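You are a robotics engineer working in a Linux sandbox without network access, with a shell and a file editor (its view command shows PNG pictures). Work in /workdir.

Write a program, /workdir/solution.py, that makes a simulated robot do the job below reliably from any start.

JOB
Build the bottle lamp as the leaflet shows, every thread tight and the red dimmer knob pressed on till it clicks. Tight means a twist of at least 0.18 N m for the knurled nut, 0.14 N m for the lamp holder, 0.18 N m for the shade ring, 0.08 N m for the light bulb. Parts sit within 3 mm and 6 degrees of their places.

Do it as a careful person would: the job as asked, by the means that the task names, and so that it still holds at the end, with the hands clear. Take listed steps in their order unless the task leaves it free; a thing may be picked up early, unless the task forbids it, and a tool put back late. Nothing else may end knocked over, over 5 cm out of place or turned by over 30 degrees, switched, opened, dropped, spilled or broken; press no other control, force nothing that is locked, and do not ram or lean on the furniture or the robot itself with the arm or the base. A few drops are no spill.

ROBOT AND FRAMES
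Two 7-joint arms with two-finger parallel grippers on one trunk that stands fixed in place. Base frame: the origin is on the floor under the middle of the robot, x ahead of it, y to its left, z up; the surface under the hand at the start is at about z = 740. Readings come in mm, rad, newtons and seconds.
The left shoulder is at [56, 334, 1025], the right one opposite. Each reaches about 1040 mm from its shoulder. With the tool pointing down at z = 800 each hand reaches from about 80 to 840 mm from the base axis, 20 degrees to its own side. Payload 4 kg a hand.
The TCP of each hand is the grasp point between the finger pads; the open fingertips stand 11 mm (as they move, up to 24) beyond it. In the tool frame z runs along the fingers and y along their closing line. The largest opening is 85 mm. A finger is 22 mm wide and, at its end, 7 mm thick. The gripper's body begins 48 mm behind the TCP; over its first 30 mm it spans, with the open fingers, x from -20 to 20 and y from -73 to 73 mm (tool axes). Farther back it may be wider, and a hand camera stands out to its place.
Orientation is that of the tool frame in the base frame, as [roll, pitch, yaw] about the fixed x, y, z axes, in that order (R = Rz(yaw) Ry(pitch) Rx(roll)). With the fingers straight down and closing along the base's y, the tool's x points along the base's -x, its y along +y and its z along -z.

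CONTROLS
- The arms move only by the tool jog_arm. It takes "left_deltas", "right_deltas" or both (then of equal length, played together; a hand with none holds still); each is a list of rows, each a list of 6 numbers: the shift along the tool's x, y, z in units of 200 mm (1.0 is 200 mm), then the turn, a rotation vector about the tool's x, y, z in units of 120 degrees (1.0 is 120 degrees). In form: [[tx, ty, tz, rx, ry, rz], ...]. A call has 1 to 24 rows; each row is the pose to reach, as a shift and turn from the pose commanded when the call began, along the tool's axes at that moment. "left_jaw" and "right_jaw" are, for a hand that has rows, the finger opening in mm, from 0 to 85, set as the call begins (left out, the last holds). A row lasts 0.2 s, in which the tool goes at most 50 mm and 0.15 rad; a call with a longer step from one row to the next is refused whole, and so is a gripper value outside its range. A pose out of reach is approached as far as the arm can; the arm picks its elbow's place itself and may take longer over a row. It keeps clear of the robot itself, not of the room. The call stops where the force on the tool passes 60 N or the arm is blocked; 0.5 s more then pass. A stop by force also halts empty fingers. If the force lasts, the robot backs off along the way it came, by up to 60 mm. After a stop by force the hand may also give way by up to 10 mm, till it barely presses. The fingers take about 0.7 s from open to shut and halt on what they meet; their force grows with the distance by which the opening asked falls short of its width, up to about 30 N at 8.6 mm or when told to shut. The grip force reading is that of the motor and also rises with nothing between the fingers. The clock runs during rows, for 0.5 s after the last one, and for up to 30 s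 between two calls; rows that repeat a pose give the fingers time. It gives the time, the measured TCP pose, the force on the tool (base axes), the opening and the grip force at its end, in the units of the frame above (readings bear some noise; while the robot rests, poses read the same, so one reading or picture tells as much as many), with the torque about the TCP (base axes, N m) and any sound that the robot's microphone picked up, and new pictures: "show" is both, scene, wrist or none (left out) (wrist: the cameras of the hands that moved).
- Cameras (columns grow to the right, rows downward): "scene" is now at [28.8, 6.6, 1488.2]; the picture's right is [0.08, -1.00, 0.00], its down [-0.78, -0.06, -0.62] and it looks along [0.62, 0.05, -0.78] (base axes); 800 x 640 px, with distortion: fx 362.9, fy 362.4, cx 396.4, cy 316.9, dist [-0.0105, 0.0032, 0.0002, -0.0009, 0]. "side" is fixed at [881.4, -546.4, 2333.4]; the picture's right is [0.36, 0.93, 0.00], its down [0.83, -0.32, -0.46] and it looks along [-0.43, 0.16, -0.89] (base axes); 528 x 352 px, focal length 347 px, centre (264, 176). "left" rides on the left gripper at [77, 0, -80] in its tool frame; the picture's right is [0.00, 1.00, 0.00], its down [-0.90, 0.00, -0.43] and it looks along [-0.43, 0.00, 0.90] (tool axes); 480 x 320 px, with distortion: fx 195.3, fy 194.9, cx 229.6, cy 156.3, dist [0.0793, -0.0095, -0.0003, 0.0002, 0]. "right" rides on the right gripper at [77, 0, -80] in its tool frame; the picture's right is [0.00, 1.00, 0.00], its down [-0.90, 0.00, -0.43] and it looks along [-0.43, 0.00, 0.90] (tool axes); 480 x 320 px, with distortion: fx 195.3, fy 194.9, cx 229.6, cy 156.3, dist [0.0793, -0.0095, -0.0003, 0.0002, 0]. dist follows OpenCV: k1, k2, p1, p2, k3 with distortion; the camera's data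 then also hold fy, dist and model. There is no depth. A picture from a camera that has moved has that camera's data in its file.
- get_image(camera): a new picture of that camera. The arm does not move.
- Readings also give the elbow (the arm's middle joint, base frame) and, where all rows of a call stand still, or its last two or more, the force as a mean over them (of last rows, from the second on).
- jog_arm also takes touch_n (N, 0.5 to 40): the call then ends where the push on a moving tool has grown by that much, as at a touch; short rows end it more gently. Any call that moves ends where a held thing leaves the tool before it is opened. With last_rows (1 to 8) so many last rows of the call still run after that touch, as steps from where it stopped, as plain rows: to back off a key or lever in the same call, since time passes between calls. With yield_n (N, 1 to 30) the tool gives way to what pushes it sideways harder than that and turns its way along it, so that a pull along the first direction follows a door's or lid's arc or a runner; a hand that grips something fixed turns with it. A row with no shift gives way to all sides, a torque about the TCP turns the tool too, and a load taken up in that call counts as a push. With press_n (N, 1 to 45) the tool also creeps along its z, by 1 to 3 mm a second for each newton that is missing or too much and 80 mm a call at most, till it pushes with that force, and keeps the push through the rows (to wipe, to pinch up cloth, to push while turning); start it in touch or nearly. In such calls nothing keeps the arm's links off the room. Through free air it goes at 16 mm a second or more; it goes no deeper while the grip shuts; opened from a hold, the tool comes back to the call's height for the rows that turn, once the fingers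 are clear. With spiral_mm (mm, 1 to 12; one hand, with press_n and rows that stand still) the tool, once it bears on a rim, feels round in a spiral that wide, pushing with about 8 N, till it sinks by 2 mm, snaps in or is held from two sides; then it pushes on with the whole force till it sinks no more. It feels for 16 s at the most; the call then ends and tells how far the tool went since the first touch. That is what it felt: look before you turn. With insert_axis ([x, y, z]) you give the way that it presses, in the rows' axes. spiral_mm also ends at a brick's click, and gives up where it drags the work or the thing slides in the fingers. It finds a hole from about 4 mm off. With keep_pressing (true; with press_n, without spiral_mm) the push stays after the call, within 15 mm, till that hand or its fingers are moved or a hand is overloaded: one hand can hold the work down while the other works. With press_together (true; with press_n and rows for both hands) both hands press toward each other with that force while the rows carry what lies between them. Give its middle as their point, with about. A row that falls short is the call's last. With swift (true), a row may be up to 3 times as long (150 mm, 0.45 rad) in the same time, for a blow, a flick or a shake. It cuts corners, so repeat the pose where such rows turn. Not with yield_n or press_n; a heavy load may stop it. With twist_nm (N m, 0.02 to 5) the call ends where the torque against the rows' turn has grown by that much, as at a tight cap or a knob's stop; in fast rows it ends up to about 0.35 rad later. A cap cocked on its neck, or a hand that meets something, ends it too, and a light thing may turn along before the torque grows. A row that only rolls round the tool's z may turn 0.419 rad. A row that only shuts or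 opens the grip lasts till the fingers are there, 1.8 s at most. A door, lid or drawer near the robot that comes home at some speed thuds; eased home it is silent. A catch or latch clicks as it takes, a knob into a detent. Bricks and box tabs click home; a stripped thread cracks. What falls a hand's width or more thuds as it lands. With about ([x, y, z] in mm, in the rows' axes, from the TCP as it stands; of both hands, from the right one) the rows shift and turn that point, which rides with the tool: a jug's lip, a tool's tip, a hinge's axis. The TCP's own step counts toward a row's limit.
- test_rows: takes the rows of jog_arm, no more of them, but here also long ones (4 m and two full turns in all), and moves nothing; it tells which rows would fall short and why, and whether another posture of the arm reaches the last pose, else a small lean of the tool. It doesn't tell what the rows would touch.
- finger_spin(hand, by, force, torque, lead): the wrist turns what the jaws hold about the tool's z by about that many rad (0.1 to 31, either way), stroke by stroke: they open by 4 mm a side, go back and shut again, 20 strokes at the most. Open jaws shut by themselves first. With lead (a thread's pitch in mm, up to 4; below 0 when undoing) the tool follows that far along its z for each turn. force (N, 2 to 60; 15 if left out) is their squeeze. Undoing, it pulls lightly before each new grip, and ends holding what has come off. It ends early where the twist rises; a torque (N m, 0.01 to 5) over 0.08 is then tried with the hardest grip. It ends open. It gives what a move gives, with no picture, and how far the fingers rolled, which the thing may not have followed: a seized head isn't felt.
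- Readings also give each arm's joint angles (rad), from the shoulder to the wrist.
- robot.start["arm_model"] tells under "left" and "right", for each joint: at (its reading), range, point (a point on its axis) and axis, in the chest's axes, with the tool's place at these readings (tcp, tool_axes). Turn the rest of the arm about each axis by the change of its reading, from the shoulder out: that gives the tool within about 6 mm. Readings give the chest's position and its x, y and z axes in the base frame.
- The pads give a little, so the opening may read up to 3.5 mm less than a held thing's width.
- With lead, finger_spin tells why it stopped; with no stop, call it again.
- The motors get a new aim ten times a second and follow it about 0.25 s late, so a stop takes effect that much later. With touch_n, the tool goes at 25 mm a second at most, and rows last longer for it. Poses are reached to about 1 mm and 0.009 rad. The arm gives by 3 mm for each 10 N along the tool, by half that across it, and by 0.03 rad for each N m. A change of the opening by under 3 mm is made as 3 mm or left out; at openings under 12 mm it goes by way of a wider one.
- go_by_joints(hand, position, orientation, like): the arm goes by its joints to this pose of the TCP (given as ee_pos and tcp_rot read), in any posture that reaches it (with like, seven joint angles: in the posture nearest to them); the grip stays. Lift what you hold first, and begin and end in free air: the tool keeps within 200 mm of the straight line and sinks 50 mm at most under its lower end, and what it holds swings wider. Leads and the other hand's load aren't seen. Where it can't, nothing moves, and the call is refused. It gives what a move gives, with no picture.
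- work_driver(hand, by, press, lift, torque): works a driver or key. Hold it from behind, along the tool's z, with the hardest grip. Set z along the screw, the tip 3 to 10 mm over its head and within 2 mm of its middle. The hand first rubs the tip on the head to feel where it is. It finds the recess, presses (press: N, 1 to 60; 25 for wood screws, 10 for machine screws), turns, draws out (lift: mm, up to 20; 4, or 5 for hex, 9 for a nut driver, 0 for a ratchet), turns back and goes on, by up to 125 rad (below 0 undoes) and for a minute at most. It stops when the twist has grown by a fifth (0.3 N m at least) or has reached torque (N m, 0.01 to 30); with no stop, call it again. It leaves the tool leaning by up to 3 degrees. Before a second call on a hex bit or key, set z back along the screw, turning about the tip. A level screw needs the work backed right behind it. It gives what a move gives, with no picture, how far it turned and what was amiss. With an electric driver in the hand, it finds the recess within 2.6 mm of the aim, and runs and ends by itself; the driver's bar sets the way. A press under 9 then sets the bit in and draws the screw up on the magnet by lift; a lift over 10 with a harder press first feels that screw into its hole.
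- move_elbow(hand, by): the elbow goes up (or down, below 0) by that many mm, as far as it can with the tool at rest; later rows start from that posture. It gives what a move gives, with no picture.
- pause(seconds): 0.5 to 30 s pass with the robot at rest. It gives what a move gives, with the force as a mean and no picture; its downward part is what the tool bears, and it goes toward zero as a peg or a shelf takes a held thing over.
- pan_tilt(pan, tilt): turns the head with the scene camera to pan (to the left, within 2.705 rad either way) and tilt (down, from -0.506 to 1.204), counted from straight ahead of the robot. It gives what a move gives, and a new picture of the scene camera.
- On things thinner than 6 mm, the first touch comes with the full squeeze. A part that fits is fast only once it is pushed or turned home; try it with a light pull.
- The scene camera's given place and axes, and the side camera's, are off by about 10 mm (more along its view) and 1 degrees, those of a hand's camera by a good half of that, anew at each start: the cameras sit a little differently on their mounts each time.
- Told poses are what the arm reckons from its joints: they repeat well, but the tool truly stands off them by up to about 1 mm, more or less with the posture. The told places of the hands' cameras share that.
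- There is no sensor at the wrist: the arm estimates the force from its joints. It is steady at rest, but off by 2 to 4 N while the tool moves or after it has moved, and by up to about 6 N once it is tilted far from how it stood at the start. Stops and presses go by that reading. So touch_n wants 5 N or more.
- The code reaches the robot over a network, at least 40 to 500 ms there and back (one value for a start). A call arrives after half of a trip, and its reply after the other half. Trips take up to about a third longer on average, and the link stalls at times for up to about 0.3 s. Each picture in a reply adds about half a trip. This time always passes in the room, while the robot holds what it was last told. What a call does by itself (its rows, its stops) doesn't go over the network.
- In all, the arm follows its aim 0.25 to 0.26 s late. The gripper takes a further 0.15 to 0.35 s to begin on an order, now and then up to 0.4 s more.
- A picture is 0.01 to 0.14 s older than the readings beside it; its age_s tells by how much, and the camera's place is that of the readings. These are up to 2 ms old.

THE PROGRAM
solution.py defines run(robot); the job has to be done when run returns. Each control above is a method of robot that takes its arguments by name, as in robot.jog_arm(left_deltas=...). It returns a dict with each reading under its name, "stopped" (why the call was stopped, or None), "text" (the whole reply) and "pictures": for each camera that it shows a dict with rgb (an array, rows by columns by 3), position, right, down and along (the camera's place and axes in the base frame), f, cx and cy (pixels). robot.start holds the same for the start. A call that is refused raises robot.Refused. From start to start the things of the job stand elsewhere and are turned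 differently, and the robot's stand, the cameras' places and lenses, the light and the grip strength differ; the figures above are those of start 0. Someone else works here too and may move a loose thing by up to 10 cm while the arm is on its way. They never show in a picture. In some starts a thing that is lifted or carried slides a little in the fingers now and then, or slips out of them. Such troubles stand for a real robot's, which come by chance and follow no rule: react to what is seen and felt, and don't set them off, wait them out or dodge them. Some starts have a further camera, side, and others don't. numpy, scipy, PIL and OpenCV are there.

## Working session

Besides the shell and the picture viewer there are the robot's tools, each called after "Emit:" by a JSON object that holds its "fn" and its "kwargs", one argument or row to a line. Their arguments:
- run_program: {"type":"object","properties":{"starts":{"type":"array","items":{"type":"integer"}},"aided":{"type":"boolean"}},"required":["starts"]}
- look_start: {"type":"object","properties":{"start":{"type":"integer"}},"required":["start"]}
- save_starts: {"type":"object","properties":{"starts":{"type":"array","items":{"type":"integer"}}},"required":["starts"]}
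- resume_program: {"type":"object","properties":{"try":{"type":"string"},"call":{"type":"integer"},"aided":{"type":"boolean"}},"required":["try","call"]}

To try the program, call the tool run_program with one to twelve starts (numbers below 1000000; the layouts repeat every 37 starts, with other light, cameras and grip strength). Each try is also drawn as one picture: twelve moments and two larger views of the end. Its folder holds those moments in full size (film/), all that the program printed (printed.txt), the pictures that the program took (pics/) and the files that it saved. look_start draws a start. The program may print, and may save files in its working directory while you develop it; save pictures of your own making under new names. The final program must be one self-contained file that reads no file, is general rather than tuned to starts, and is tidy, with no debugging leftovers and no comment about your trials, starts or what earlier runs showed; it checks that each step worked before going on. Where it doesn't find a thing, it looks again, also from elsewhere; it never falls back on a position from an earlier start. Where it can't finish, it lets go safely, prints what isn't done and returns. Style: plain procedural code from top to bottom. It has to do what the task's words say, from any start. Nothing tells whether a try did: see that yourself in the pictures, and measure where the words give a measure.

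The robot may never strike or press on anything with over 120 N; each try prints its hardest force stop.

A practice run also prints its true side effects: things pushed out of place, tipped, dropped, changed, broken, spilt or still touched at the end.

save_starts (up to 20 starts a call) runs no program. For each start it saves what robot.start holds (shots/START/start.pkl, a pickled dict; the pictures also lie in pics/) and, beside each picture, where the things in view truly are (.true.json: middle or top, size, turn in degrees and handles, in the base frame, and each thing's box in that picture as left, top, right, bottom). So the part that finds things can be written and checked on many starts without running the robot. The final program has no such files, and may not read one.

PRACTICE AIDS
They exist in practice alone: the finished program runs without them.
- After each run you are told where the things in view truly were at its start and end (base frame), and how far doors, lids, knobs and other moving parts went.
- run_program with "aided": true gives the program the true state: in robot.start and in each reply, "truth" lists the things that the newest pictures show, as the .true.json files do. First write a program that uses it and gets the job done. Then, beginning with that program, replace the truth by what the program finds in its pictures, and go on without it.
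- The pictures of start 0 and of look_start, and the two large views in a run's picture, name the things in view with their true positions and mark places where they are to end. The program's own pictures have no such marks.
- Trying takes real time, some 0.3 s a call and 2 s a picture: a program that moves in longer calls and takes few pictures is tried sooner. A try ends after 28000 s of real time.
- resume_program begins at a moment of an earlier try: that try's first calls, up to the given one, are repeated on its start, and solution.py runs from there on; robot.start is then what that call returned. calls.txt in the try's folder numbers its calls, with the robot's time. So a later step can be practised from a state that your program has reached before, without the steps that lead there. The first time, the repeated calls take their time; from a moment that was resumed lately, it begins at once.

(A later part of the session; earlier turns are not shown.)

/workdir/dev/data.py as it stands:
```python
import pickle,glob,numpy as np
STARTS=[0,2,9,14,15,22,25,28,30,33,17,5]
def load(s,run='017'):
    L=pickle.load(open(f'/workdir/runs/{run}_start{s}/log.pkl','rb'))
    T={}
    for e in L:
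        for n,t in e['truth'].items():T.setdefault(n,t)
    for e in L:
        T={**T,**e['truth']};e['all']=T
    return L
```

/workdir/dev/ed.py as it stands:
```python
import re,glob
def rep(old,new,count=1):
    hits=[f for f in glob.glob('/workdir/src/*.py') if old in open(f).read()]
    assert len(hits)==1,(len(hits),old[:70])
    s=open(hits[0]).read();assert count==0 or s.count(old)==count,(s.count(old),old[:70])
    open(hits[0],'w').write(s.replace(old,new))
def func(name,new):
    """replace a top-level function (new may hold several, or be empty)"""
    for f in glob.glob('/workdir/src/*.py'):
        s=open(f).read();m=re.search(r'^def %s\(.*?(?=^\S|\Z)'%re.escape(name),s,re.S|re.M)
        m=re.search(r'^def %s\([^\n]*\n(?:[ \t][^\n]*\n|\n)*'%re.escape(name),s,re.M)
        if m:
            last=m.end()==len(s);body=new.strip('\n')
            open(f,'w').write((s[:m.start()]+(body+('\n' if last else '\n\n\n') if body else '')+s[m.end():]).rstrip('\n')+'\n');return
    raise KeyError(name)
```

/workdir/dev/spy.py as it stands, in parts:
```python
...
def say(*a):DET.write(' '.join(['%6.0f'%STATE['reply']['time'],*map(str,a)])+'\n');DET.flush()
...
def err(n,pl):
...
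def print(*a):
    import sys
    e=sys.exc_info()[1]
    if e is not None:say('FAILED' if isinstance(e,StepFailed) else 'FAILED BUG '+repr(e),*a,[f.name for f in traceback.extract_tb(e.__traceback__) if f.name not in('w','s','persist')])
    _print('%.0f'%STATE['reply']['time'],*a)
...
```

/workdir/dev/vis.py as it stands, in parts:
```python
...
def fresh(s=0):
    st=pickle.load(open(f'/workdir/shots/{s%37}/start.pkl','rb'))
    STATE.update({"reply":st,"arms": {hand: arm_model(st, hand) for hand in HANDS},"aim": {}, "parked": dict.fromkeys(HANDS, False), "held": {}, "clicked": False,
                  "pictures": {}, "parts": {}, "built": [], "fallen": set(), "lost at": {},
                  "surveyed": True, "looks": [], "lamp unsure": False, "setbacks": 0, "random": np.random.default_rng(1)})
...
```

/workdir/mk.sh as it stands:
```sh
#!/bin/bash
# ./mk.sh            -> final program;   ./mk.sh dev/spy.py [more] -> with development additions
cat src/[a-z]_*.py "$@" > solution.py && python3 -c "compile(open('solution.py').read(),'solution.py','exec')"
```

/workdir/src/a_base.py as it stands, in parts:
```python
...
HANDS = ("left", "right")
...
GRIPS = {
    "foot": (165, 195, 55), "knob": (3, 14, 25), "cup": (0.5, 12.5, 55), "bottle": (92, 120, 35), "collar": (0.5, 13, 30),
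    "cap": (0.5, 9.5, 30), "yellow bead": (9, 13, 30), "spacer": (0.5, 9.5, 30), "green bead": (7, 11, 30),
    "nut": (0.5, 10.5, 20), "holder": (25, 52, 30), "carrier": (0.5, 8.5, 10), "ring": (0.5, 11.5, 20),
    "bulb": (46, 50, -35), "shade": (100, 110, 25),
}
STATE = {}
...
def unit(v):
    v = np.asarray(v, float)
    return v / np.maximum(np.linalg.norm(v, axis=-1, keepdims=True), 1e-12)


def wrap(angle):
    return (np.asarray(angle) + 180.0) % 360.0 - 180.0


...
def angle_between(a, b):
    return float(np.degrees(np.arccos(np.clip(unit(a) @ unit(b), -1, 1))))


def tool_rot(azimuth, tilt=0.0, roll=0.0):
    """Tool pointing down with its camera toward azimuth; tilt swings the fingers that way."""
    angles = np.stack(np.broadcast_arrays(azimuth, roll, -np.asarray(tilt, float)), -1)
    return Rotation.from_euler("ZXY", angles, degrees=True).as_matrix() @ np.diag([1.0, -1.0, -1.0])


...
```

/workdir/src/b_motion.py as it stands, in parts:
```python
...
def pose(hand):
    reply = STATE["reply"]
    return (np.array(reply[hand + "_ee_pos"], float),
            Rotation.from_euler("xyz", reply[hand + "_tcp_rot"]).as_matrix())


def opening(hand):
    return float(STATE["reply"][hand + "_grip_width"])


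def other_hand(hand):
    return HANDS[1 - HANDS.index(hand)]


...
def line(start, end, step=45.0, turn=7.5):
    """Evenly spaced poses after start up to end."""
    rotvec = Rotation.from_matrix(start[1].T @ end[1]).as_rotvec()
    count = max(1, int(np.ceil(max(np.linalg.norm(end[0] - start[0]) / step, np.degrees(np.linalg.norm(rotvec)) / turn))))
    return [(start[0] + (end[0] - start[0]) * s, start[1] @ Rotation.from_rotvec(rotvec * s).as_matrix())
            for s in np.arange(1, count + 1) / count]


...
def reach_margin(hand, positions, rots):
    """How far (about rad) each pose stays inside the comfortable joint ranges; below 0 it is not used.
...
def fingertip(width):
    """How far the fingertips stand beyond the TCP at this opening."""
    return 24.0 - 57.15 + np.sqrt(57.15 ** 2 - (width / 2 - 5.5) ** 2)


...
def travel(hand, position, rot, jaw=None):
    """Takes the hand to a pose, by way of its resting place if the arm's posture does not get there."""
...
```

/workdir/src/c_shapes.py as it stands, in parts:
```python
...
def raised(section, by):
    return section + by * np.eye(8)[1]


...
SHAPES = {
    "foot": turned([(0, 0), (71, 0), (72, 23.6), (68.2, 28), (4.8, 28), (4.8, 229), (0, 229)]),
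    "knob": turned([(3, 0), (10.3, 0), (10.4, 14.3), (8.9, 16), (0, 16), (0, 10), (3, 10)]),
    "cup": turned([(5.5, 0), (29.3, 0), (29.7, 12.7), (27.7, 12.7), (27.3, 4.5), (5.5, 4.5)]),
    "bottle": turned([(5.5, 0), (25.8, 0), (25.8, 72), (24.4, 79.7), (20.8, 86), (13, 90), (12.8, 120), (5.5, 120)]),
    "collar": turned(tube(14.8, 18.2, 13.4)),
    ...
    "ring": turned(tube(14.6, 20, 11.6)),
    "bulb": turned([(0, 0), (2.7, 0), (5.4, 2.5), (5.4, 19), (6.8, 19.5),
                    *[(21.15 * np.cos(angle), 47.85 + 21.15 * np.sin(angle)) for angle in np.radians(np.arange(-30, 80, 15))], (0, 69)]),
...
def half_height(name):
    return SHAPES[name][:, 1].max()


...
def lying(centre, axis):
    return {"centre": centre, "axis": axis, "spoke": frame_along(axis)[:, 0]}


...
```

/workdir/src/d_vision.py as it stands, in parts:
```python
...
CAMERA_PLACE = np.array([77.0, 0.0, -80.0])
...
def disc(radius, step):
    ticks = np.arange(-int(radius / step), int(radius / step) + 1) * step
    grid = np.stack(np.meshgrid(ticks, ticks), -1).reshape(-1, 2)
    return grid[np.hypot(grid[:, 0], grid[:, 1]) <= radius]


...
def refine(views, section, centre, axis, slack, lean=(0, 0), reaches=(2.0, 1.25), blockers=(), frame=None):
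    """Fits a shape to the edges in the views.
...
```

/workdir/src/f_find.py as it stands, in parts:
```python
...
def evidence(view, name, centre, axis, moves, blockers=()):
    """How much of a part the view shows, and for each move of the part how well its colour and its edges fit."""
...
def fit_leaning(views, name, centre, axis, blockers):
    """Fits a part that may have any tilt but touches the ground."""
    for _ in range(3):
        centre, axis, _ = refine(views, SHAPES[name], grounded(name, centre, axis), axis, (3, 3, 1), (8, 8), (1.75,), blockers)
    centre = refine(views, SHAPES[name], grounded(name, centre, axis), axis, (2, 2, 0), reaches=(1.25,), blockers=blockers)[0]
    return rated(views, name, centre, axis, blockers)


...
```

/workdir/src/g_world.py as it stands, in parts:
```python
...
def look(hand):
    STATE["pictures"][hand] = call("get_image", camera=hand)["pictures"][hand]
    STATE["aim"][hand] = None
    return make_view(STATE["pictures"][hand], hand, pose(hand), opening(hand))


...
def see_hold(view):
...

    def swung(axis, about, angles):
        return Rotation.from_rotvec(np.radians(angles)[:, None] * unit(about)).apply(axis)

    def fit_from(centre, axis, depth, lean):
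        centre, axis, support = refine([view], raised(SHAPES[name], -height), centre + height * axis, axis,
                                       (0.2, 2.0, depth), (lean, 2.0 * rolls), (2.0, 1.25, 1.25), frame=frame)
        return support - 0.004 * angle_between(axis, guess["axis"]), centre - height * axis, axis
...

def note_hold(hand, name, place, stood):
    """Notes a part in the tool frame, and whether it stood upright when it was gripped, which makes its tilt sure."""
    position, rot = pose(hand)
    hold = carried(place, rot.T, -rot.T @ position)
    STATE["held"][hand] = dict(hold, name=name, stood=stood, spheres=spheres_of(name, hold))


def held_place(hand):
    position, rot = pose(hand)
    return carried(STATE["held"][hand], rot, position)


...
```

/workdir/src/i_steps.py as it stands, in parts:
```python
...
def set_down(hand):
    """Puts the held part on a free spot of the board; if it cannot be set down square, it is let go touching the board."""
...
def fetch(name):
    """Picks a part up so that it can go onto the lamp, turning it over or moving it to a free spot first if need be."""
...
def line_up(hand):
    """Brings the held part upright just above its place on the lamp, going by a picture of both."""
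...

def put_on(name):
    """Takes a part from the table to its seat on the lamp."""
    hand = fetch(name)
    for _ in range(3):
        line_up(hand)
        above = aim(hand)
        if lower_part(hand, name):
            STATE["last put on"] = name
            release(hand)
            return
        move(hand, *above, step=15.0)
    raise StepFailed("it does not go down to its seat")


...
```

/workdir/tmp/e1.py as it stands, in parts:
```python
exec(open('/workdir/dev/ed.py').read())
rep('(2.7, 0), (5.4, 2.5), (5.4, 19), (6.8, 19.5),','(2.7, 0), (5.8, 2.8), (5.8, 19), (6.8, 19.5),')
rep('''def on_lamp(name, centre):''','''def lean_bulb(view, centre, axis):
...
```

```bash
cd /workdir && sed -n 114,182p src/b_motion.py; sed -n 230,390p src/b_motion.py
```

```text
def elbow_up(hand, positions, rots):
    """Elbows, wrists and joint angles (rad) in the arm's usual posture, with the elbow at its highest."""
    arm = STATE["arms"][hand]
    wrists = positions - arm["wrist"] * rots[:, :, 2]
    out = wrists - arm["shoulder"]
    span, flat = np.linalg.norm(out, axis=1), np.hypot(out[:, 0], out[:, 1])
    upper, fore = arm["upper"], arm["fore"]
    bend = np.arccos(np.clip((span ** 2 - upper ** 2 - fore ** 2) / (2 * upper * fore), -1, 1))
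    lean = np.arctan2(flat, out[:, 2]) - np.arctan2(fore * np.sin(bend), upper + fore * np.cos(bend))
    swing = np.arctan2(out[:, 1], out[:, 0])
    ahead = np.stack([np.cos(swing), np.sin(swing), 0 * swing], 1)
    elbows = arm["shoulder"] + upper * (ahead * np.sin(lean)[:, None] + UP * np.cos(lean)[:, None])
    forearm = Rotation.from_euler("ZY", np.stack([swing, lean + bend], 1)).as_matrix()
    local = forearm.transpose(0, 2, 1) @ rots @ np.diag([-1.0, -1.0, 1.0])
    pitch = np.arccos(np.clip(local[:, 2, 2], -1, 1))
    twist, spin = np.arctan2(local[:, 1, 2], local[:, 0, 2]), np.arctan2(local[:, 2, 1], -local[:, 2, 0])
    mirror = 1.0 if hand == "left" else -1.0
    return elbows, wrists, np.stack([-mirror * swing, lean, 0 * lean, bend, mirror * twist, pitch, mirror * spin], 1)


def reach_margin(hand, positions, rots):
    """How far (about rad) each pose stays inside the comfortable joint ranges; below 0 it is not used.

    A nearly straight wrist and a reach across the body, where the wrist may flip over, count from well before their limits.
    """
    _, wrists, joints = elbow_up(hand, positions, rots)
    arm = STATE["arms"][hand]
    span = np.linalg.norm(wrists - arm["shoulder"], axis=1)
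    bent, across = joints[:, 5] - 0.2, (230 + wrists[:, 1] * np.sign(arm["shoulder"][1])) / 100
    return np.min([(arm["upper"] + arm["fore"] - 12 - span) / 80, 2.42 - joints[:, 3], 1.95 - joints[:, 5],
                   2.75 - np.abs(joints[:, 6]), 2.5 - np.abs(joints[:, 4]), 2.0 - np.abs(joints[:, 0]), joints[:, 1] + 0.7,
                   (np.hypot(wrists[:, 0], wrists[:, 1]) - 230) / 100, bent, np.abs(bent) / 2.5, across, np.abs(across) / 9], axis=0)


def reach_merit(hand, stations, rots):
    """For each orientation, how easily the arm serves all its stations: up to 10, or -inf."""
    margin = np.min([reach_margin(hand, positions, rots) for positions in stations], axis=0)
    return np.where(margin > 0, 40 * np.minimum(margin, 0.25), -np.inf)


def usual_joints(hand, place):
    return elbow_up(hand, place[0][None], place[1][None])[2][0]


# ---------------------------------------------------------------- clearance

def fingertip(width):
    """How far the fingertips stand beyond the TCP at this opening."""
    return 24.0 - 57.15 + np.sqrt(57.15 ** 2 - (width / 2 - 5.5) ** 2)


def hand_spheres(width):
    """Spheres (x, y, z, radius in the tool frame) that stand for the hand; the first 24 are its fingers."""
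    half, tip = width / 2, fingertip(width)
    fingers = [(x, side * (half + out), tip - back, radius) for side in (-1, 1)
               for out, back, radius, xs in ((3.7, 3.5, 3.7, (-7.3, 0, 7.3)), (7, 12, 7, (-4.5, 0, 4.5)),
                                             (7, 22, 7.5, (-4.5, 0, 4.5)), (9, 33, 9, (-5, 0, 5))) for x in xs]
    links = [(x, side * y, z, radius) for side in (-1, 1) for x in (-6, 6)
             for y, z, radius in ((half + 14, tip - 47, 13), (half / 2 + 34, tip - 62, 14),
                                  (half / 4 + 48, -60, 15), (half / 2 + 15, -55, 14))]
    body = [(0, y, -68, 20) for y in (-30, 0, 30)] + [(0, 0, -122, 42)] + [(0, 0, z, 47) for z in (-165, -210, -260, -309)]
    box = [(-47, y, z, 12) for y in (-13, 13) for z in (-91, -112)] + [(-54, y, -85, 4) for y in (-18, 0, 18)]
    camera = [(80, y, -100, 21) for y in (-6, 6)] + [(52, 0, -115, 10)] + [(62, y, -156, 22) for y in (-28, 0, 28)]
    return np.array(fingers + links + body + box + camera, float)


def seen_from(thing, points):
def hand_gaps(positions, rots, width, posts):
    """Least gaps of the fingers to the floor, of the fingers to things, and of the rest of the hand to either."""
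    fingers, rest = (placed(spheres, positions, rots) for spheres in np.split(hand_spheres(width), [24]))
    return (floor_gaps(*fingers).min(1), thing_gaps(*fingers, posts).min(1),
            np.minimum(floor_gaps(*rest), thing_gaps(*rest, posts)).min(1))


def forearm_gaps(hand, positions, rots, posts):
    """Least gap of the forearm, allowing for an elbow that has swung some way to either side."""
    elbows, wrists, _ = elbow_up(hand, positions, rots)
    aside = unit(np.cross(wrists - STATE["arms"][hand]["shoulder"], UP))
    elbows = elbows[:, None] + 110 * aside[:, None] * np.array([-1, 0, 1])[:, None] - 25 * UP
    centres = np.hstack([wrists[:, None] + share * (elbows - wrists[:, None]) for share in (0.2, 0.4, 0.6, 0.8)])
    return np.minimum(floor_gaps(centres, 62.0), thing_gaps(centres, np.full(12, 62.0), posts)).min(1)


def clearance(hand, positions, rots, width, posts):
    """Least gap of the hand, its load and the forearm to anything."""
    gaps = [*hand_gaps(positions, rots, width, posts), forearm_gaps(hand, positions, rots, posts)]
    if hand in STATE["held"]:
        load = placed(STATE["held"][hand]["spheres"], positions, rots)
        gaps.append(np.minimum(floor_gaps(*load), thing_gaps(*load, posts)).min(1))
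    return np.min(gaps, axis=0)


# ---------------------------------------------------------------- travel

def stacked(poses):
    return np.array([p for p, _ in poses]), np.array([r for _, r in poses])


def joint_line(hand, start, end):
    """Closely spaced poses of the tool as the joints go evenly from one pose to the other, the wrist starting as it is wound now."""
    joints = [usual_joints(hand, start), usual_joints(hand, end)]
    wound = STATE["reply"][hand + "_joint angles"][6] - joints[0][6]
    joints[0][6] += 2 * np.pi * np.sign(wound) * (abs(wound) > 4)
    share = np.linspace(0, 1, 8 + int(25 * np.abs(joints[1] - joints[0]).max()))[:, None]
    positions, rots = forward(hand, joints[0] + share * (joints[1] - joints[0]))
    positions += (start[0] - positions[0]) * (1 - share) + (end[0] - positions[-1]) * share
    return list(zip(positions[1:-1], rots[1:-1])) + [end]


def thin_out(start, poses):
    """Poses along the same path, as far apart as rows may be."""
    positions, rots = stacked([start] + poses)
    turns = Rotation.from_matrix(rots[:-1].transpose(0, 2, 1) @ rots[1:]).as_rotvec()
    steps = np.maximum(np.linalg.norm(np.diff(positions, axis=0), axis=1) / 46, np.linalg.norm(turns, axis=1) / 0.138)
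    way = np.r_[0, np.cumsum(steps + 1e-9)]
    rows = []
    for mark in np.linspace(0, way[-1], int(np.ceil(way[-1])) + 1)[1:-1]:
        k = np.searchsorted(way, mark) - 1
        share = (mark - way[k]) / (way[k + 1] - way[k])
        rows.append((positions[k] + share * (positions[k + 1] - positions[k]),
                     rots[k] @ Rotation.from_rotvec(share * turns[k]).as_matrix()))
    return rows + [poses[-1]]


def plan_path(hand, goal, width):
    """A short path in three legs (up, across, down) that is in reach and keeps clear of things."""
    start, posts = aim(hand), obstacles()
    shoulder = STATE["arms"][hand]["shoulder"]
    ends = clearance(hand, *stacked([start, goal]), width, posts)
    far = np.linalg.norm((goal[0] - start[0])[:2]) > 120

    def risk(poses):
        positions, rots = stacked(poses)
        gaps = clearance(hand, positions, rots, width, posts)
        usual = np.minimum(ends[0] - 2 + 0.15 * np.linalg.norm(positions - start[0], axis=1),
                           ends[1] - 2 + 0.15 * np.linalg.norm(positions - goal[0], axis=1))
        if (gaps < np.minimum(usual - 2, 5.0)).any():
            return np.inf
        return 25.0 * max(0.0, (np.minimum(usual, 24.0) - gaps).max())

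    def legs(end):
        inward = unit((shoulder - end[0]) * [1, 1, 0])
        back = unit(-end[1][:, 2] * [1, 1, 0])
        lowest = min(0.0, reach_margin(hand, *stacked([end]))[0]) - 0.05
        asides = (0 * UP, 70 * back, 100 * inward, 200 * inward, -100 * inward)
        found = [(0.0, [end])]
        for first in (50 * UP, -50 * end[1][:, 2], *circle(55.0, 8)):
            for rise, aside in itertools.product((0, 60, 130, 210, 290, 370), asides):
                knee, top = (end[0] + first, end[1]), (end[0] + first + rise * UP + aside, end[1])
                poses = [end] + line(end, knee, 12.0) + line(knee, top, 12.0)
                if top[0][2] < 1260 and reach_margin(hand, *stacked(poses)).min() > lowest:
                    found.append((np.linalg.norm(first) + rise + np.linalg.norm(aside) + risk(poses), poses))
            found = [(cost, poses) for cost, poses in found if np.isfinite(cost)]
            if len(found) > 4:
                break
        return [(cost + 4 * far * max(0.0, TRAVEL_Z - poses[-1][0][2]), poses) for cost, poses in found]

    ups, downs = legs(start), legs(goal)
    routes = sorted(((a + b + np.linalg.norm(up[-1][0] - down[-1][0]), up, down) for a, up in ups for b, down in downs),
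                    key=lambda route: route[0])
    best, best_cost = None, np.inf
    for cost, up, down in routes[:40] + routes[40::max(1, len(routes) // 120)]:
        if cost >= best_cost:
            break
        across = joint_line(hand, up[-1], down[-1])
        cost += risk(across[::2] + across[-1:])
        if cost < best_cost:
            best, best_cost = up + across + down[::-1], cost
    return best


def raise_elbow(hand):
    lack = elbow_up(hand, *stacked([pose(hand)]))[0][0, 2] - STATE["reply"][hand + "_elbow"][2]
    if lack > 25:
        STATE["aim"][hand] = None
        call("move_elbow", hand=hand, by=float(min(lack + 20, 400)))


def off_pose(hand, position, rot):
    """How far (mm) the hand is from a pose, a degree counting as 1.7 mm."""
    here, facing = pose(hand)
    return max(np.linalg.norm(here - position), 100 * Rotation.from_matrix(facing.T @ rot).magnitude())


def follow(hand, position, rot, jaw=None):
    """Takes the hand along a clear path toward a pose, raising the elbow as it sinks; tells whether it got there."""
    path = plan_path(hand, (position, rot), max(opening(hand), jaw or 0))
    if path is None:
        raise StepFailed("no clear way for the %s hand" % hand)
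    rows = thin_out(path[0], path)
    cuts = np.linspace(0, len(rows) - 4, 2 + len(rows) // 18).astype(int) if len(rows) > 8 else [0]
    for first, last in zip(cuts, [*cuts[1:], len(rows)]):
        raise_elbow(hand)
        jog(hand, line(aim(hand), rows[first], 48.0, 8.2) + rows[first + 1:last], jaw)
        if STATE["reply"]["stopped"]:
            raise StepFailed("the %s hand was stopped on its way" % hand)
        if off_pose(hand, *rows[last - 1]) > 25:
            return False
    return off_pose(hand, position, rot) < 6


def rest_pose(hand):
    return np.array([370.0, 500.0 if hand == "left" else -500.0, 1060.0]), tool_rot(0.0)


def unwind(hand):
    """Takes the hand to its resting place by the joints, if it is not there yet or the arm is twisted out of its usual posture.

    A wrist that has flipped over is rolled back while it is only a little bent.
    """
    position, rot = rest_pose(hand)
    above = np.r_[position[:2], max(position[2] + 25, pose(hand)[0][2])]
    now, usual = np.array(STATE["reply"][hand + "_joint angles"]), usual_joints(hand, (above, rot))
    if np.abs(now - usual).max() > 1.3 or np.linalg.norm(pose(hand)[0] - position) > 30:
        STATE["aim"][hand] = None
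        postures = np.array([now, usual, usual] if now[5] < 0 else [usual])
        postures[:-1, 5] = -0.5
        try:
            for joints, there, turned_to in zip(postures, *forward(hand, postures)):
                call("go_by_joints", hand=hand, position=there.tolist(), like=joints.tolist(),
                     orientation=Rotation.from_matrix(turned_to).as_euler("xyz").tolist())
        except STATE["robot"].Refused:
            move(hand, above, rot)
    if apart(pose(hand)[0], position) > 150:
        raise StepFailed("the %s hand does not get out of the way" % hand)
    STATE["parked"][hand] = True
```

```bash
cd /workdir && export OMP_NUM_THREADS=1 OPENBLAS_NUM_THREADS=1; cat > tmp/showpose.py <<'E'
exec(open('/workdir/dev/vis.py').read())
fresh(0)
res=[]
for x,y,z,tilt,az in itertools.product((400,440,480,520),(40,80,120,160),(1120,1150,1180),(70,80),(0,)):
    m=[]
    for hand,side in zip(HANDS,(1,-1)):
        p=np.array([x,y*side,z],float);r=tool_rot(0.0)
        r2=tool_rot(90*side,tilt);eye=p+[0,-175*side,25];q=eye-r2@CAMERA_PLACE
        m+=[reach_margin(hand,p[None],r[None])[0],reach_margin(other_hand(hand),q[None],r2[None])[0]]
    res.append((round(min(m),2),x,y,z,tilt,np.round(m,2),q.round()))
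for z in (1120,1150,1180):
  for r in sorted([r for r in res if r[3]==z],key=lambda r:-r[0])[:5]:print(r)
E
python3 tmp/showpose.py
```

```text
(np.float64(0.36), 480, 160, 1120, 70, array([0.36, 0.39, 0.36, 0.39]), array([ 480.,  -34., 1045.]))
(np.float64(0.34), 480, 120, 1120, 70, array([0.34, 0.37, 0.34, 0.37]), array([ 480.,    6., 1045.]))
(np.float64(0.32), 440, 160, 1120, 70, array([0.39, 0.32, 0.39, 0.32]), array([ 440.,  -34., 1045.]))
(np.float64(0.31), 480, 80, 1120, 70, array([0.31, 0.36, 0.31, 0.36]), array([ 480.,   46., 1045.]))
(np.float64(0.31), 520, 160, 1120, 70, array([0.31, 0.41, 0.31, 0.41]), array([ 520.,  -34., 1045.]))
(np.float64(0.32), 400, 160, 1150, 70, array([0.32, 0.33, 0.32, 0.33]), array([ 400.,  -34., 1075.]))
(np.float64(0.31), 400, 120, 1150, 70, array([0.31, 0.31, 0.31, 0.32]), array([ 400.,    6., 1075.]))
(np.float64(0.29), 400, 80, 1150, 70, array([0.29, 0.31, 0.29, 0.31]), array([ 400.,   46., 1075.]))
(np.float64(0.29), 440, 160, 1150, 70, array([0.29, 0.4 , 0.29, 0.4 ]), array([ 440.,  -34., 1075.]))
(np.float64(0.28), 440, 120, 1150, 70, array([0.28, 0.4 , 0.28, 0.4 ]), array([ 440.,    6., 1075.]))
(np.float64(0.22), 400, 160, 1180, 70, array([0.22, 0.38, 0.22, 0.38]), array([ 400.,  -34., 1105.]))
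(np.float64(0.22), 400, 160, 1180, 80, array([0.22, 0.28, 0.22, 0.28]), array([ 400.,  -50., 1115.]))
(np.float64(0.21), 400, 120, 1180, 70, array([0.21, 0.36, 0.21, 0.36]), array([ 400.,    6., 1105.]))
(np.float64(0.21), 400, 120, 1180, 80, array([0.21, 0.28, 0.21, 0.28]), array([ 400.,  -10., 1115.]))
(np.float64(0.19), 400, 80, 1180, 70, array([0.19, 0.35, 0.19, 0.36]), array([ 400.,   46., 1105.]))
```

```bash
cd /workdir && export OMP_NUM_THREADS=1 OPENBLAS_NUM_THREADS=1; sed -i 's/(400,440,480,520),(40,80,120,160),(1120,1150,1180),(70,80)/(420,440,460),(120,140),(1120,1150,1180),(80,85,90)/; s/-175\*side,25/-175*side,30/; s/\[:5\]/[:(18 if z==1150 else 0)]/' tmp/showpose.py; python3 tmp/showpose.py | cut -c12-; sed -n 128,170p src/c_shapes.py; cat dev/smoke.py | head -40; ls dev
```

```text
(0.27), 460, 140, 1150, 80, array([0.27, 0.29, 0.27, 0.29]), array([ 460.,  -30., 1090.]))
(0.26), 440, 140, 1150, 80, array([0.29, 0.26, 0.29, 0.26]), array([ 440.,  -30., 1090.]))
(0.26), 460, 120, 1150, 80, array([0.26, 0.29, 0.26, 0.29]), array([ 460.,  -10., 1090.]))
(0.25), 440, 120, 1150, 80, array([0.28, 0.25, 0.28, 0.25]), array([ 440.,  -10., 1090.]))
(0.22), 420, 120, 1150, 80, array([0.29, 0.22, 0.29, 0.22]), array([ 420.,  -10., 1090.]))
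(0.22), 420, 140, 1150, 80, array([0.3 , 0.22, 0.3 , 0.22]), array([ 420.,  -30., 1090.]))
(0.22), 460, 120, 1150, 85, array([0.26, 0.22, 0.26, 0.22]), array([ 460.,  -18., 1096.]))
(0.22), 460, 140, 1150, 85, array([0.27, 0.22, 0.27, 0.22]), array([ 460.,  -38., 1096.]))
(0.18), 440, 120, 1150, 85, array([0.28, 0.18, 0.28, 0.18]), array([ 440.,  -18., 1096.]))
(0.18), 440, 140, 1150, 85, array([0.29, 0.18, 0.29, 0.18]), array([ 440.,  -38., 1096.]))
(0.16), 460, 140, 1150, 90, array([0.27, 0.16, 0.27, 0.16]), array([ 460.,  -45., 1103.]))
(0.15), 420, 140, 1150, 85, array([0.3 , 0.15, 0.3 , 0.15]), array([ 420.,  -38., 1096.]))
(0.15), 460, 120, 1150, 90, array([0.26, 0.15, 0.26, 0.15]), array([ 460.,  -25., 1103.]))
(0.14), 420, 120, 1150, 85, array([0.29, 0.14, 0.29, 0.14]), array([ 420.,  -18., 1096.]))
(0.12), 440, 140, 1150, 90, array([0.29, 0.12, 0.29, 0.12]), array([ 440.,  -45., 1103.]))
(0.11), 440, 120, 1150, 90, array([0.28, 0.11, 0.28, 0.11]), array([ 440.,  -25., 1103.]))
(0.08), 420, 120, 1150, 90, array([0.29, 0.08, 0.29, 0.08]), array([ 420.,  -25., 1103.]))
(0.08), 420, 140, 1150, 90, array([0.3 , 0.08, 0.3 , 0.08]), array([ 420.,  -45., 1103.]))
def upright(centre, turn=45.0):
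    """A place: the middle of a part, its axis and, for what has spokes, the direction of one."""
    return {"centre": np.asarray(centre, float), "axis": UP, "spoke": level(turn)}


def lying(centre, axis):
    return {"centre": centre, "axis": axis, "spoke": frame_along(axis)[:, 0]}


def carried(place, rot, position=0 * UP):
    """A place that is turned about the origin and then shifted."""
    return {"centre": position + rot @ place["centre"], "axis": rot @ place["axis"], "spoke": rot @ place["spoke"]}


def posts_of(name, place, tolerance=2.2):
    """Upright cylinders (x, y, radius, bottom, top) that enclose a part."""
    cosine = abs(place["axis"][2])
    sine = np.sqrt(max(1 - cosine ** 2, 0))
    posts = []
    for radius, bottom, top in slices(SHAPES[name], tolerance):
        cuts = np.linspace(bottom, top, 2 + int((top - bottom) * sine / 12))
        for low, high in zip(cuts, cuts[1:]):
            x, y, z = place["centre"] + place["axis"] * (low + high) / 2
            extent = (high - low) / 2 * cosine + radius * sine
            posts.append((x, y, radius + (high - low) / 2 * sine * (0.25 + 0.75 * cosine), z - extent, z + extent))
    if name == "carrier":
        posts += [(x, y, 4.0, z - 2, z + 2) for x, y, z in spoke_points(name, place, np.arange(23, 76, 7))]
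        posts += [(x, y, 5.0, z - 7, z + 7) for x, y, z in spoke_points(name, place, [78]) + 5 * place["axis"]]
    return posts


def spheres_of(name, place):
    """Spheres (x, y, z, radius) that stand for a part."""
    rows = []
    for x, y, radius, bottom, top in posts_of(name, upright(0 * UP, 0.0)):
        size = min(radius, max((top - bottom) / 2, 3.0), 14.0)
        ring = radius - size
        angles = np.linspace(0, 360, 1 + int(4 * ring / max(size, 6)), endpoint=False)
        heights = np.linspace(bottom + size, top - size, max(1, int(np.ceil((top - bottom) / (1.6 * max(size, 8))))))
        rows += [(*(np.array([x, y, height]) + ring * level(angle)), size) for angle in angles for height in heights]
    rows = np.array(rows)
    frame = np.array([place["spoke"], np.cross(place["axis"], place["spoke"]), place["axis"]])
    return np.c_[place["centre"] + rows[:, :3] @ frame, rows[:, 3]]
# mock robot: moves ideally, hands out the pictures of an earlier run in order; stops after the survey and the foot
import sys,os,pickle,runpy,numpy as np
from scipy.spatial.transform import Rotation as R
os.makedirs('/tmp/smoke',exist_ok=True);os.chdir('/tmp/smoke')
L=pickle.load(open('/workdir/runs/018_start9/log.pkl','rb'))
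class Stop(BaseException):pass
class Robot:
    class Refused(Exception):pass
    start=pickle.load(open('/workdir/shots/9/start.pkl','rb'))
    def __init__(s):s.r=dict(s.start,text='',stopped=None);s.k=0
    def put(s,h,p,r):s.r=dict(s.r,**{h+'_ee_pos':list(p),h+'_tcp_rot':list(R.from_matrix(r).as_euler('xyz'))});return s.r
    def jog_arm(s,**a):
        h='left' if 'left_deltas' in a else 'right';d=np.array(a[h+'_deltas'][-1]);r=R.from_euler('xyz',s.r[h+'_tcp_rot']).as_matrix()
        if h+'_jaw' in a:s.r=dict(s.r,**{h+'_grip_width':a[h+'_jaw']})
        return s.put(h,s.r[h+'_ee_pos']+r@d[:3]*200,r@R.from_rotvec(d[3:]*np.radians(120)).as_matrix())
    def go_by_joints(s,hand,position,orientation,like):return s.put(hand,position,R.from_euler('xyz',orientation).as_matrix())
    def move_elbow(s,**a):return s.r
    def get_image(s,camera):
        if s.k>=11:raise Stop
        e=L[s.k];s.k+=1;return dict(s.put(camera,*e['pose']),pictures={camera:e['pic']})
try:runpy.run_path('/workdir/solution.py')['run'](Robot())
except Stop:print('smoke ok')
aid.py
arm0.py
cam.py
d.sh
data.py
ed.py
exp1.py
exp2.py
exp3.py
exp4.py
exp5.py
exp6.py
flip.py
force.py
joints.py
kin.py
lib0.py
lib1.py
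mock.py
mont.py
ortho.py
smoke.py
spy.py
sum.sh
test_kin.py
truth.py
vis.py
```

```bash
cd /workdir && export OMP_NUM_THREADS=1 OPENBLAS_NUM_THREADS=1; cat > tmp/e2.py <<'E'
exec(open('/workdir/dev/ed.py').read())
rep('(2.7, 0), (5.4, 2.5), (5.4, 19), (6.8, 19.5),','(2.7, 0), (5.8, 2.8), (5.8, 19), (6.8, 19.5),')
rep('''def wrap(angle):''','''def swung(axis, about, angles):
    """A direction turned about another one by each of these angles."""
    return Rotation.from_rotvec(np.radians(angles)[:, None] * unit(about)).apply(axis)


def wrap(angle):''')
rep('''    def swung(axis, about, angles):
        return Rotation.from_rotvec(np.radians(angles)[:, None] * unit(about)).apply(axis)

''','')
rep('''def note_hold(hand, name, place, stood):''','''def see_swing(view):
    """Finds how the bulb has swung about its globe between the pads, from a view that the other hand has taken along their line."""
    hand = other_hand(view["hand"])
    guess, (position, rot) = held_place(hand), pose(hand)
    out, tips = np.mean(GRIPS["bulb"][:2]) - half_height("bulb"), position[2] - fingertip(opening(hand))
    globe, axes = guess["centre"] + out * guess["axis"], swung(guess["axis"], rot[:, 1], np.arange(-60, 61, 3))
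    fingers = [(*(position + way * rot[:, 1])[:2], 13.0, tips - 1, tips + 200) for way in (-26, 26)]
    moves = disc(7.0, 1.0) @ rot[:, ::2].T
    votes = np.array([evidence(view, "bulb", globe - out * axis, axis, moves, fingers)[2] for axis in axes])
    turn, step = np.unravel_index(votes.argmax(), votes.shape)
    seen, axis, support = refine([view], raised(SHAPES["bulb"], -out), globe + moves[step], axes[turn], (2, 2, 0), (0, 4),
                                 blockers=fingers, frame=rot[:, [2, 0, 1]])
    STATE["dev"] = (rot.T @ (seen - globe), support, votes.max())
    if support > 0.4:
        note_hold(hand, "bulb", lying(globe - out * axis, axis), True)


def note_hold(hand, name, place, stood):''')
rep('''def put_on(name):''','''def show_bulb(hand):
    """Holds the bulb up to the other hand's camera, since its own cannot tell how far the thread leans toward it."""
    viewer, side = other_hand(hand), 1.0 if hand == "left" else -1.0
    travel(hand, np.array([460, 140 * side, 1150]), tool_rot(0.0))
    STATE["parked"][hand] = True
    try:
        travel(viewer, np.array([460, 30 * side, 1090]), tool_rot(90 * side, 80), 85)
    finally:
        STATE["parked"][hand] = False
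    see_swing(look(viewer))


def put_on(name):''')
rep('''    for _ in range(3):
        line_up(hand)
''','''    for _ in range(3):
        if name == "bulb":
            show_bulb(hand)
        line_up(hand)
''')
E
python3 tmp/e2.py; cat > dev/bulbs.py <<'E'

_see_swing=see_swing
def see_swing(v):
    h=other_hand(v['hand']);g=held_place(h);LOG[-1]['other']=(pose(h),opening(h));_see_swing(v);p=held_place(h)
    say('see_swing',STATE['dev'],'%.1f deg'%angle_between(p['axis'],g['axis']),err('bulb',p),'| prior',err('bulb',g))
def bulb_round(name):
    GRIPS['bulb']=(46,50,[-35,-70,-30,60][STATE['round']%4]);STATE['round']+=1
    hand=fetch('bulb');show_bulb(hand)
    try:line_up(hand)
    except StepFailed as e:say('line_up failed',e)
    set_down(hand)
_persist2=persist
def persist(step,name):
    if name=='knob':
        STATE['round']=0
        for _ in range(4):_persist2(bulb_round,'bulb')
        return False
    return _persist2(step,name)
E
./mk.sh dev/spy.py dev/bulbs.py && python3 dev/smoke.py
```

```text
0 robot time 0, cpu 34
smoke ok
```

Emit:
{"fn": "run_program", "kwargs": {
  "starts": [135,2,15,28],
  "aided": true
}}

```text
start 135: the program ran to its end; ended at 380 s after 163 calls; force stops 0; side effects: none; picture: runs/035_start135/film.png
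truly, at the start (base frame, mm): lamp foot middle [467.0, 46.0, 863.0], turned -87.0 degrees; brass foot cup middle [357.0, 388.0, 755.0], turned -89.0 degrees; drilled bottle middle [486.0, 164.0, 809.0], turned 2.0 degrees; twine collar middle [516.0, 281.0, 756.0], turned -156.0 degrees; brass neck cap middle [275.0, 313.0, 755.0], turned -72.0 degrees; yellow wooden bead middle [400.0, 255.0, 760.0], turned -61.0 degrees; white spacer middle [500.0, 233.0, 754.0], turned 171.0 degrees; green wooden bead middle [280.0, 262.0, 758.0], turned -78.0 degrees; shade carrier middle [316.0, -274.0, 755.0], turned -36.0 degrees; lamp shade middle [564.0, -394.0, 805.0], turned -29.0 degrees; knurled nut middle [254.0, 191.0, 754.0], turned -116.0 degrees; lamp holder middle [264.0, 95.0, 768.0], turned -115.0 degrees; shade ring middle [472.0, -192.0, 755.0], turned -157.0 degrees; light bulb middle [578.0, -97.0, 763.0], turned 14.0 degrees; dimmer knob middle [463.0, -97.0, 757.0], turned -55.0 degrees; lamp leaflet middle [807.0, 167.0, 873.0], turned -88.0 degrees
truly, at the end (base frame, mm): lamp foot middle [467.0, 46.0, 863.0], turned -87.0 degrees; brass foot cup middle [357.0, 388.0, 755.0], turned -89.0 degrees; drilled bottle middle [486.0, 164.0, 809.0], turned 2.0 degrees; twine collar middle [516.0, 281.0, 756.0], turned -156.0 degrees; brass neck cap middle [275.0, 313.0, 755.0], turned -72.0 degrees; yellow wooden bead middle [400.0, 255.0, 760.0], turned -61.0 degrees; white spacer middle [500.0, 233.0, 754.0], turned 171.0 degrees; green wooden bead middle [280.0, 262.0, 758.0], turned -78.0 degrees; shade carrier middle [316.0, -274.0, 755.0], turned -36.0 degrees; lamp shade middle [564.0, -394.0, 805.0], turned -29.0 degrees; knurled nut middle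 [254.0, 191.0, 754.0], turned -116.0 degrees; lamp holder middle [264.0, 95.0, 768.0], turned -115.0 degrees; shade ring middle [472.0, -192.0, 755.0], turned -157.0 degrees; light bulb middle [287.0, -71.0, 765.0], turned -170.0 degrees; dimmer knob middle [463.0, -97.0, 757.0], turned -55.0 degrees; painted t-shirt middle [590.0, 606.0, 772.0], its own corners (two of the hem, then the upper outer ends) [[511.0, 602.0, 741.0], [583.0, 610.0, 741.0], [639.0, 508.0, 741.0], [535.0, 683.0, 741.0]], the middle of its top edge [674.0, 584.0, 745.0], 21% lying open
379 Not done: knob, cup, bottle, collar, cap, yellow bead, spacer, green bead, nut, holder, carrier, ring, bulb, shade
379 robot time 379, cpu 52

start 2: the program ran to its end; ended at 337 s after 161 calls; force stops 0; side effects: none; picture: runs/035_start2/film.png
truly, at the start (base frame, mm): lamp foot middle [563.0, 53.0, 863.0], turned 12.0 degrees; brass foot cup middle [475.0, 257.0, 755.0], turned -96.0 degrees; drilled bottle middle [572.0, 232.0, 809.0], turned -90.0 degrees; twine collar middle [450.0, 381.0, 756.0], turned 145.0 degrees; brass neck cap middle [367.0, 390.0, 755.0], turned 71.0 degrees; yellow wooden bead middle [533.0, 324.0, 760.0], turned 51.0 degrees; white spacer middle [354.0, 338.0, 754.0], turned -15.0 degrees; green wooden bead middle [502.0, 460.0, 758.0], turned 80.0 degrees; shade carrier middle [398.0, -259.0, 755.0], turned 144.0 degrees; lamp shade middle [620.0, -312.0, 805.0], turned -16.0 degrees; knurled nut middle [380.0, 445.0, 754.0], turned 128.0 degrees; lamp holder middle [530.0, -134.0, 768.0], turned -117.0 degrees; shade ring middle [298.0, 11.0, 754.0], turned -159.0 degrees; light bulb middle [390.0, -70.0, 765.0], turned -114.0 degrees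; dimmer knob middle [611.0, -61.0, 757.0], turned -18.0 degrees; lamp project board middle [472.0, 72.0, 752.0], turned -90.0 degrees
truly, at the end (base frame, mm): lamp foot middle [563.0, 53.0, 863.0], turned 12.0 degrees; brass foot cup middle [475.0, 257.0, 755.0], turned -96.0 degrees; drilled bottle middle [572.0, 232.0, 809.0], turned -90.0 degrees; twine collar middle [450.0, 381.0, 756.0], turned 145.0 degrees; brass neck cap middle [367.0, 390.0, 755.0], turned 71.0 degrees; yellow wooden bead middle [533.0, 324.0, 760.0], turned 51.0 degrees; white spacer middle [354.0, 338.0, 754.0], turned -15.0 degrees; green wooden bead middle [502.0, 460.0, 758.0], turned 80.0 degrees; shade carrier middle [398.0, -259.0, 755.0], turned 144.0 degrees; lamp shade middle [620.0, -312.0, 805.0], turned -16.0 degrees; knurled nut middle [380.0, 445.0, 754.0], turned 128.0 degrees; lamp holder middle [533.0, -135.0, 768.0], turned -88.0 degrees; shade ring middle [298.0, 11.0, 754.0], turned -159.0 degrees; light bulb middle [338.0, 135.0, 765.0], turned 126.0 degrees; dimmer knob middle [611.0, -61.0, 757.0], turned -18.0 degrees; checked tea towel middle [661.0, -511.0, 761.0], its own corners [[789.0, -499.0, 742.0], [668.0, -439.0, 742.0], [607.0, -571.0, 741.0], [648.0, -572.0, 742.0]], 17% lying open
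337 Not done: knob, cup, bottle, collar, cap, yellow bead, spacer, green bead, nut, holder, carrier, ring, bulb, shade
337 robot time 337, cpu 47

start 15: the program ran to its end; ended at 310 s after 153 calls; force stops 0; side effects: none; picture: runs/035_start15/film.png
truly, at the start (base frame, mm): lamp foot middle [599.0, 136.0, 863.0], turned -30.0 degrees; brass foot cup middle [558.0, 530.0, 755.0], turned -114.0 degrees; drilled bottle middle [722.0, 484.0, 809.0], turned 168.0 degrees; twine collar middle [711.0, 289.0, 756.0], turned 30.0 degrees; brass neck cap middle [663.0, 348.0, 755.0], turned 104.0 degrees; yellow wooden bead middle [483.0, 379.0, 760.0], turned -72.0 degrees; white spacer middle [531.0, 437.0, 754.0], turned 123.0 degrees; green wooden bead middle [597.0, 460.0, 758.0], turned -45.0 degrees; shade carrier middle [535.0, -271.0, 755.0], turned -73.0 degrees; lamp shade middle [721.0, -292.0, 807.0], turned -167.0 degrees; knurled nut middle [658.0, 487.0, 754.0], turned 77.0 degrees; lamp holder middle [494.0, -94.0, 768.0], turned 132.0 degrees; shade ring middle [732.0, -114.0, 755.0], turned -1.0 degrees; light bulb middle [797.0, -64.0, 763.0], turned 49.0 degrees; dimmer knob middle [562.0, -4.0, 757.0], turned -161.0 degrees; lamp project board middle [622.0, 122.0, 752.0], turned -90.0 degrees
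truly, at the end (base frame, mm): lamp foot middle [599.0, 136.0, 863.0], turned -30.0 degrees; brass foot cup middle [558.0, 530.0, 755.0], turned -114.0 degrees; drilled bottle middle [722.0, 484.0, 809.0], turned 168.0 degrees; twine collar middle [711.0, 289.0, 756.0], turned 30.0 degrees; brass neck cap middle [663.0, 348.0, 755.0], turned 104.0 degrees; yellow wooden bead middle [483.0, 379.0, 760.0], turned -72.0 degrees; white spacer middle [531.0, 437.0, 754.0], turned 123.0 degrees; green wooden bead middle [597.0, 460.0, 758.0], turned -45.0 degrees; shade carrier middle [535.0, -271.0, 755.0], turned -73.0 degrees; lamp shade middle [721.0, -292.0, 807.0], turned -167.0 degrees; knurled nut middle [658.0, 487.0, 754.0], turned 77.0 degrees; lamp holder middle [494.0, -94.0, 768.0], turned 132.0 degrees; shade ring middle [732.0, -114.0, 755.0], turned -1.0 degrees; light bulb middle [487.0, 42.0, 765.0], turned 102.0 degrees; dimmer knob middle [562.0, -4.0, 757.0], turned -161.0 degrees
310 Not done: knob, cup, bottle, collar, cap, yellow bead, spacer, green bead, nut, holder, carrier, ring, bulb, shade
310 robot time 310, cpu 46

start 28: the program ran to its end; ended at 393 s after 179 calls; force stops 0; side effects: none; picture: runs/035_start28/film.png
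truly, at the start (base frame, mm): lamp foot middle [598.0, -58.0, 863.0], turned 95.0 degrees; brass foot cup middle [526.0, 85.0, 755.0], turned -90.0 degrees; drilled bottle middle [618.0, 181.0, 809.0], turned 137.0 degrees; twine collar middle [576.0, 321.0, 756.0], turned -33.0 degrees; brass neck cap middle [387.0, 107.0, 755.0], turned 173.0 degrees; yellow wooden bead middle [514.0, 334.0, 760.0], turned 5.0 degrees; white spacer middle [365.0, 255.0, 754.0], turned -1.0 degrees; green wooden bead middle [401.0, 317.0, 758.0], turned 0.0 degrees; shade carrier middle [447.0, -414.0, 755.0], turned -80.0 degrees; lamp shade middle [604.0, -429.0, 807.0], turned -7.0 degrees; knurled nut middle [611.0, 81.0, 754.0], turned 1.0 degrees; lamp holder middle [340.0, -248.0, 765.0], turned -171.0 degrees; shade ring middle [368.0, -129.0, 755.0], turned 176.0 degrees; light bulb middle [689.0, -248.0, 763.0], turned -21.0 degrees; dimmer knob middle [584.0, -204.0, 757.0], turned 116.0 degrees; lamp project board middle [525.0, -75.0, 752.0], turned -90.0 degrees
truly, at the end (base frame, mm): lamp foot middle [598.0, -58.0, 863.0], turned 95.0 degrees; brass foot cup middle [526.0, 85.0, 755.0], turned -90.0 degrees; drilled bottle middle [618.0, 181.0, 809.0], turned 137.0 degrees; twine collar middle [576.0, 321.0, 756.0], turned -33.0 degrees; brass neck cap middle [387.0, 107.0, 755.0], turned 173.0 degrees; yellow wooden bead middle [514.0, 334.0, 760.0], turned 5.0 degrees; white spacer middle [365.0, 255.0, 754.0], turned -1.0 degrees; green wooden bead middle [401.0, 317.0, 758.0], turned 0.0 degrees; shade carrier middle [447.0, -414.0, 755.0], turned -80.0 degrees; lamp shade middle [604.0, -429.0, 807.0], turned -7.0 degrees; knurled nut middle [611.0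, 81.0, 754.0], turned 1.0 degrees; lamp holder middle [399.0, -27.0, 768.0], turned 63.0 degrees; shade ring middle [368.0, -129.0, 755.0], turned 176.0 degrees; light bulb middle [464.0, -119.0, 765.0], turned -151.0 degrees; dimmer knob middle [584.0, -204.0, 757.0], turned 116.0 degrees; painted t-shirt middle [690.0, 506.0, 772.0], its own corners (two of the hem, then the upper outer ends) [[611.0, 502.0, 741.0], [683.0, 510.0, 741.0], [739.0, 408.0, 741.0], [635.0, 583.0, 741.0]], the middle of its top edge [774.0, 484.0, 745.0], 21% lying open
393 Not done: knob, cup, bottle, collar, cap, yellow bead, spacer, green bead, nut, holder, carrier, ring, bulb, shade
393 robot time 393, cpu 62
```

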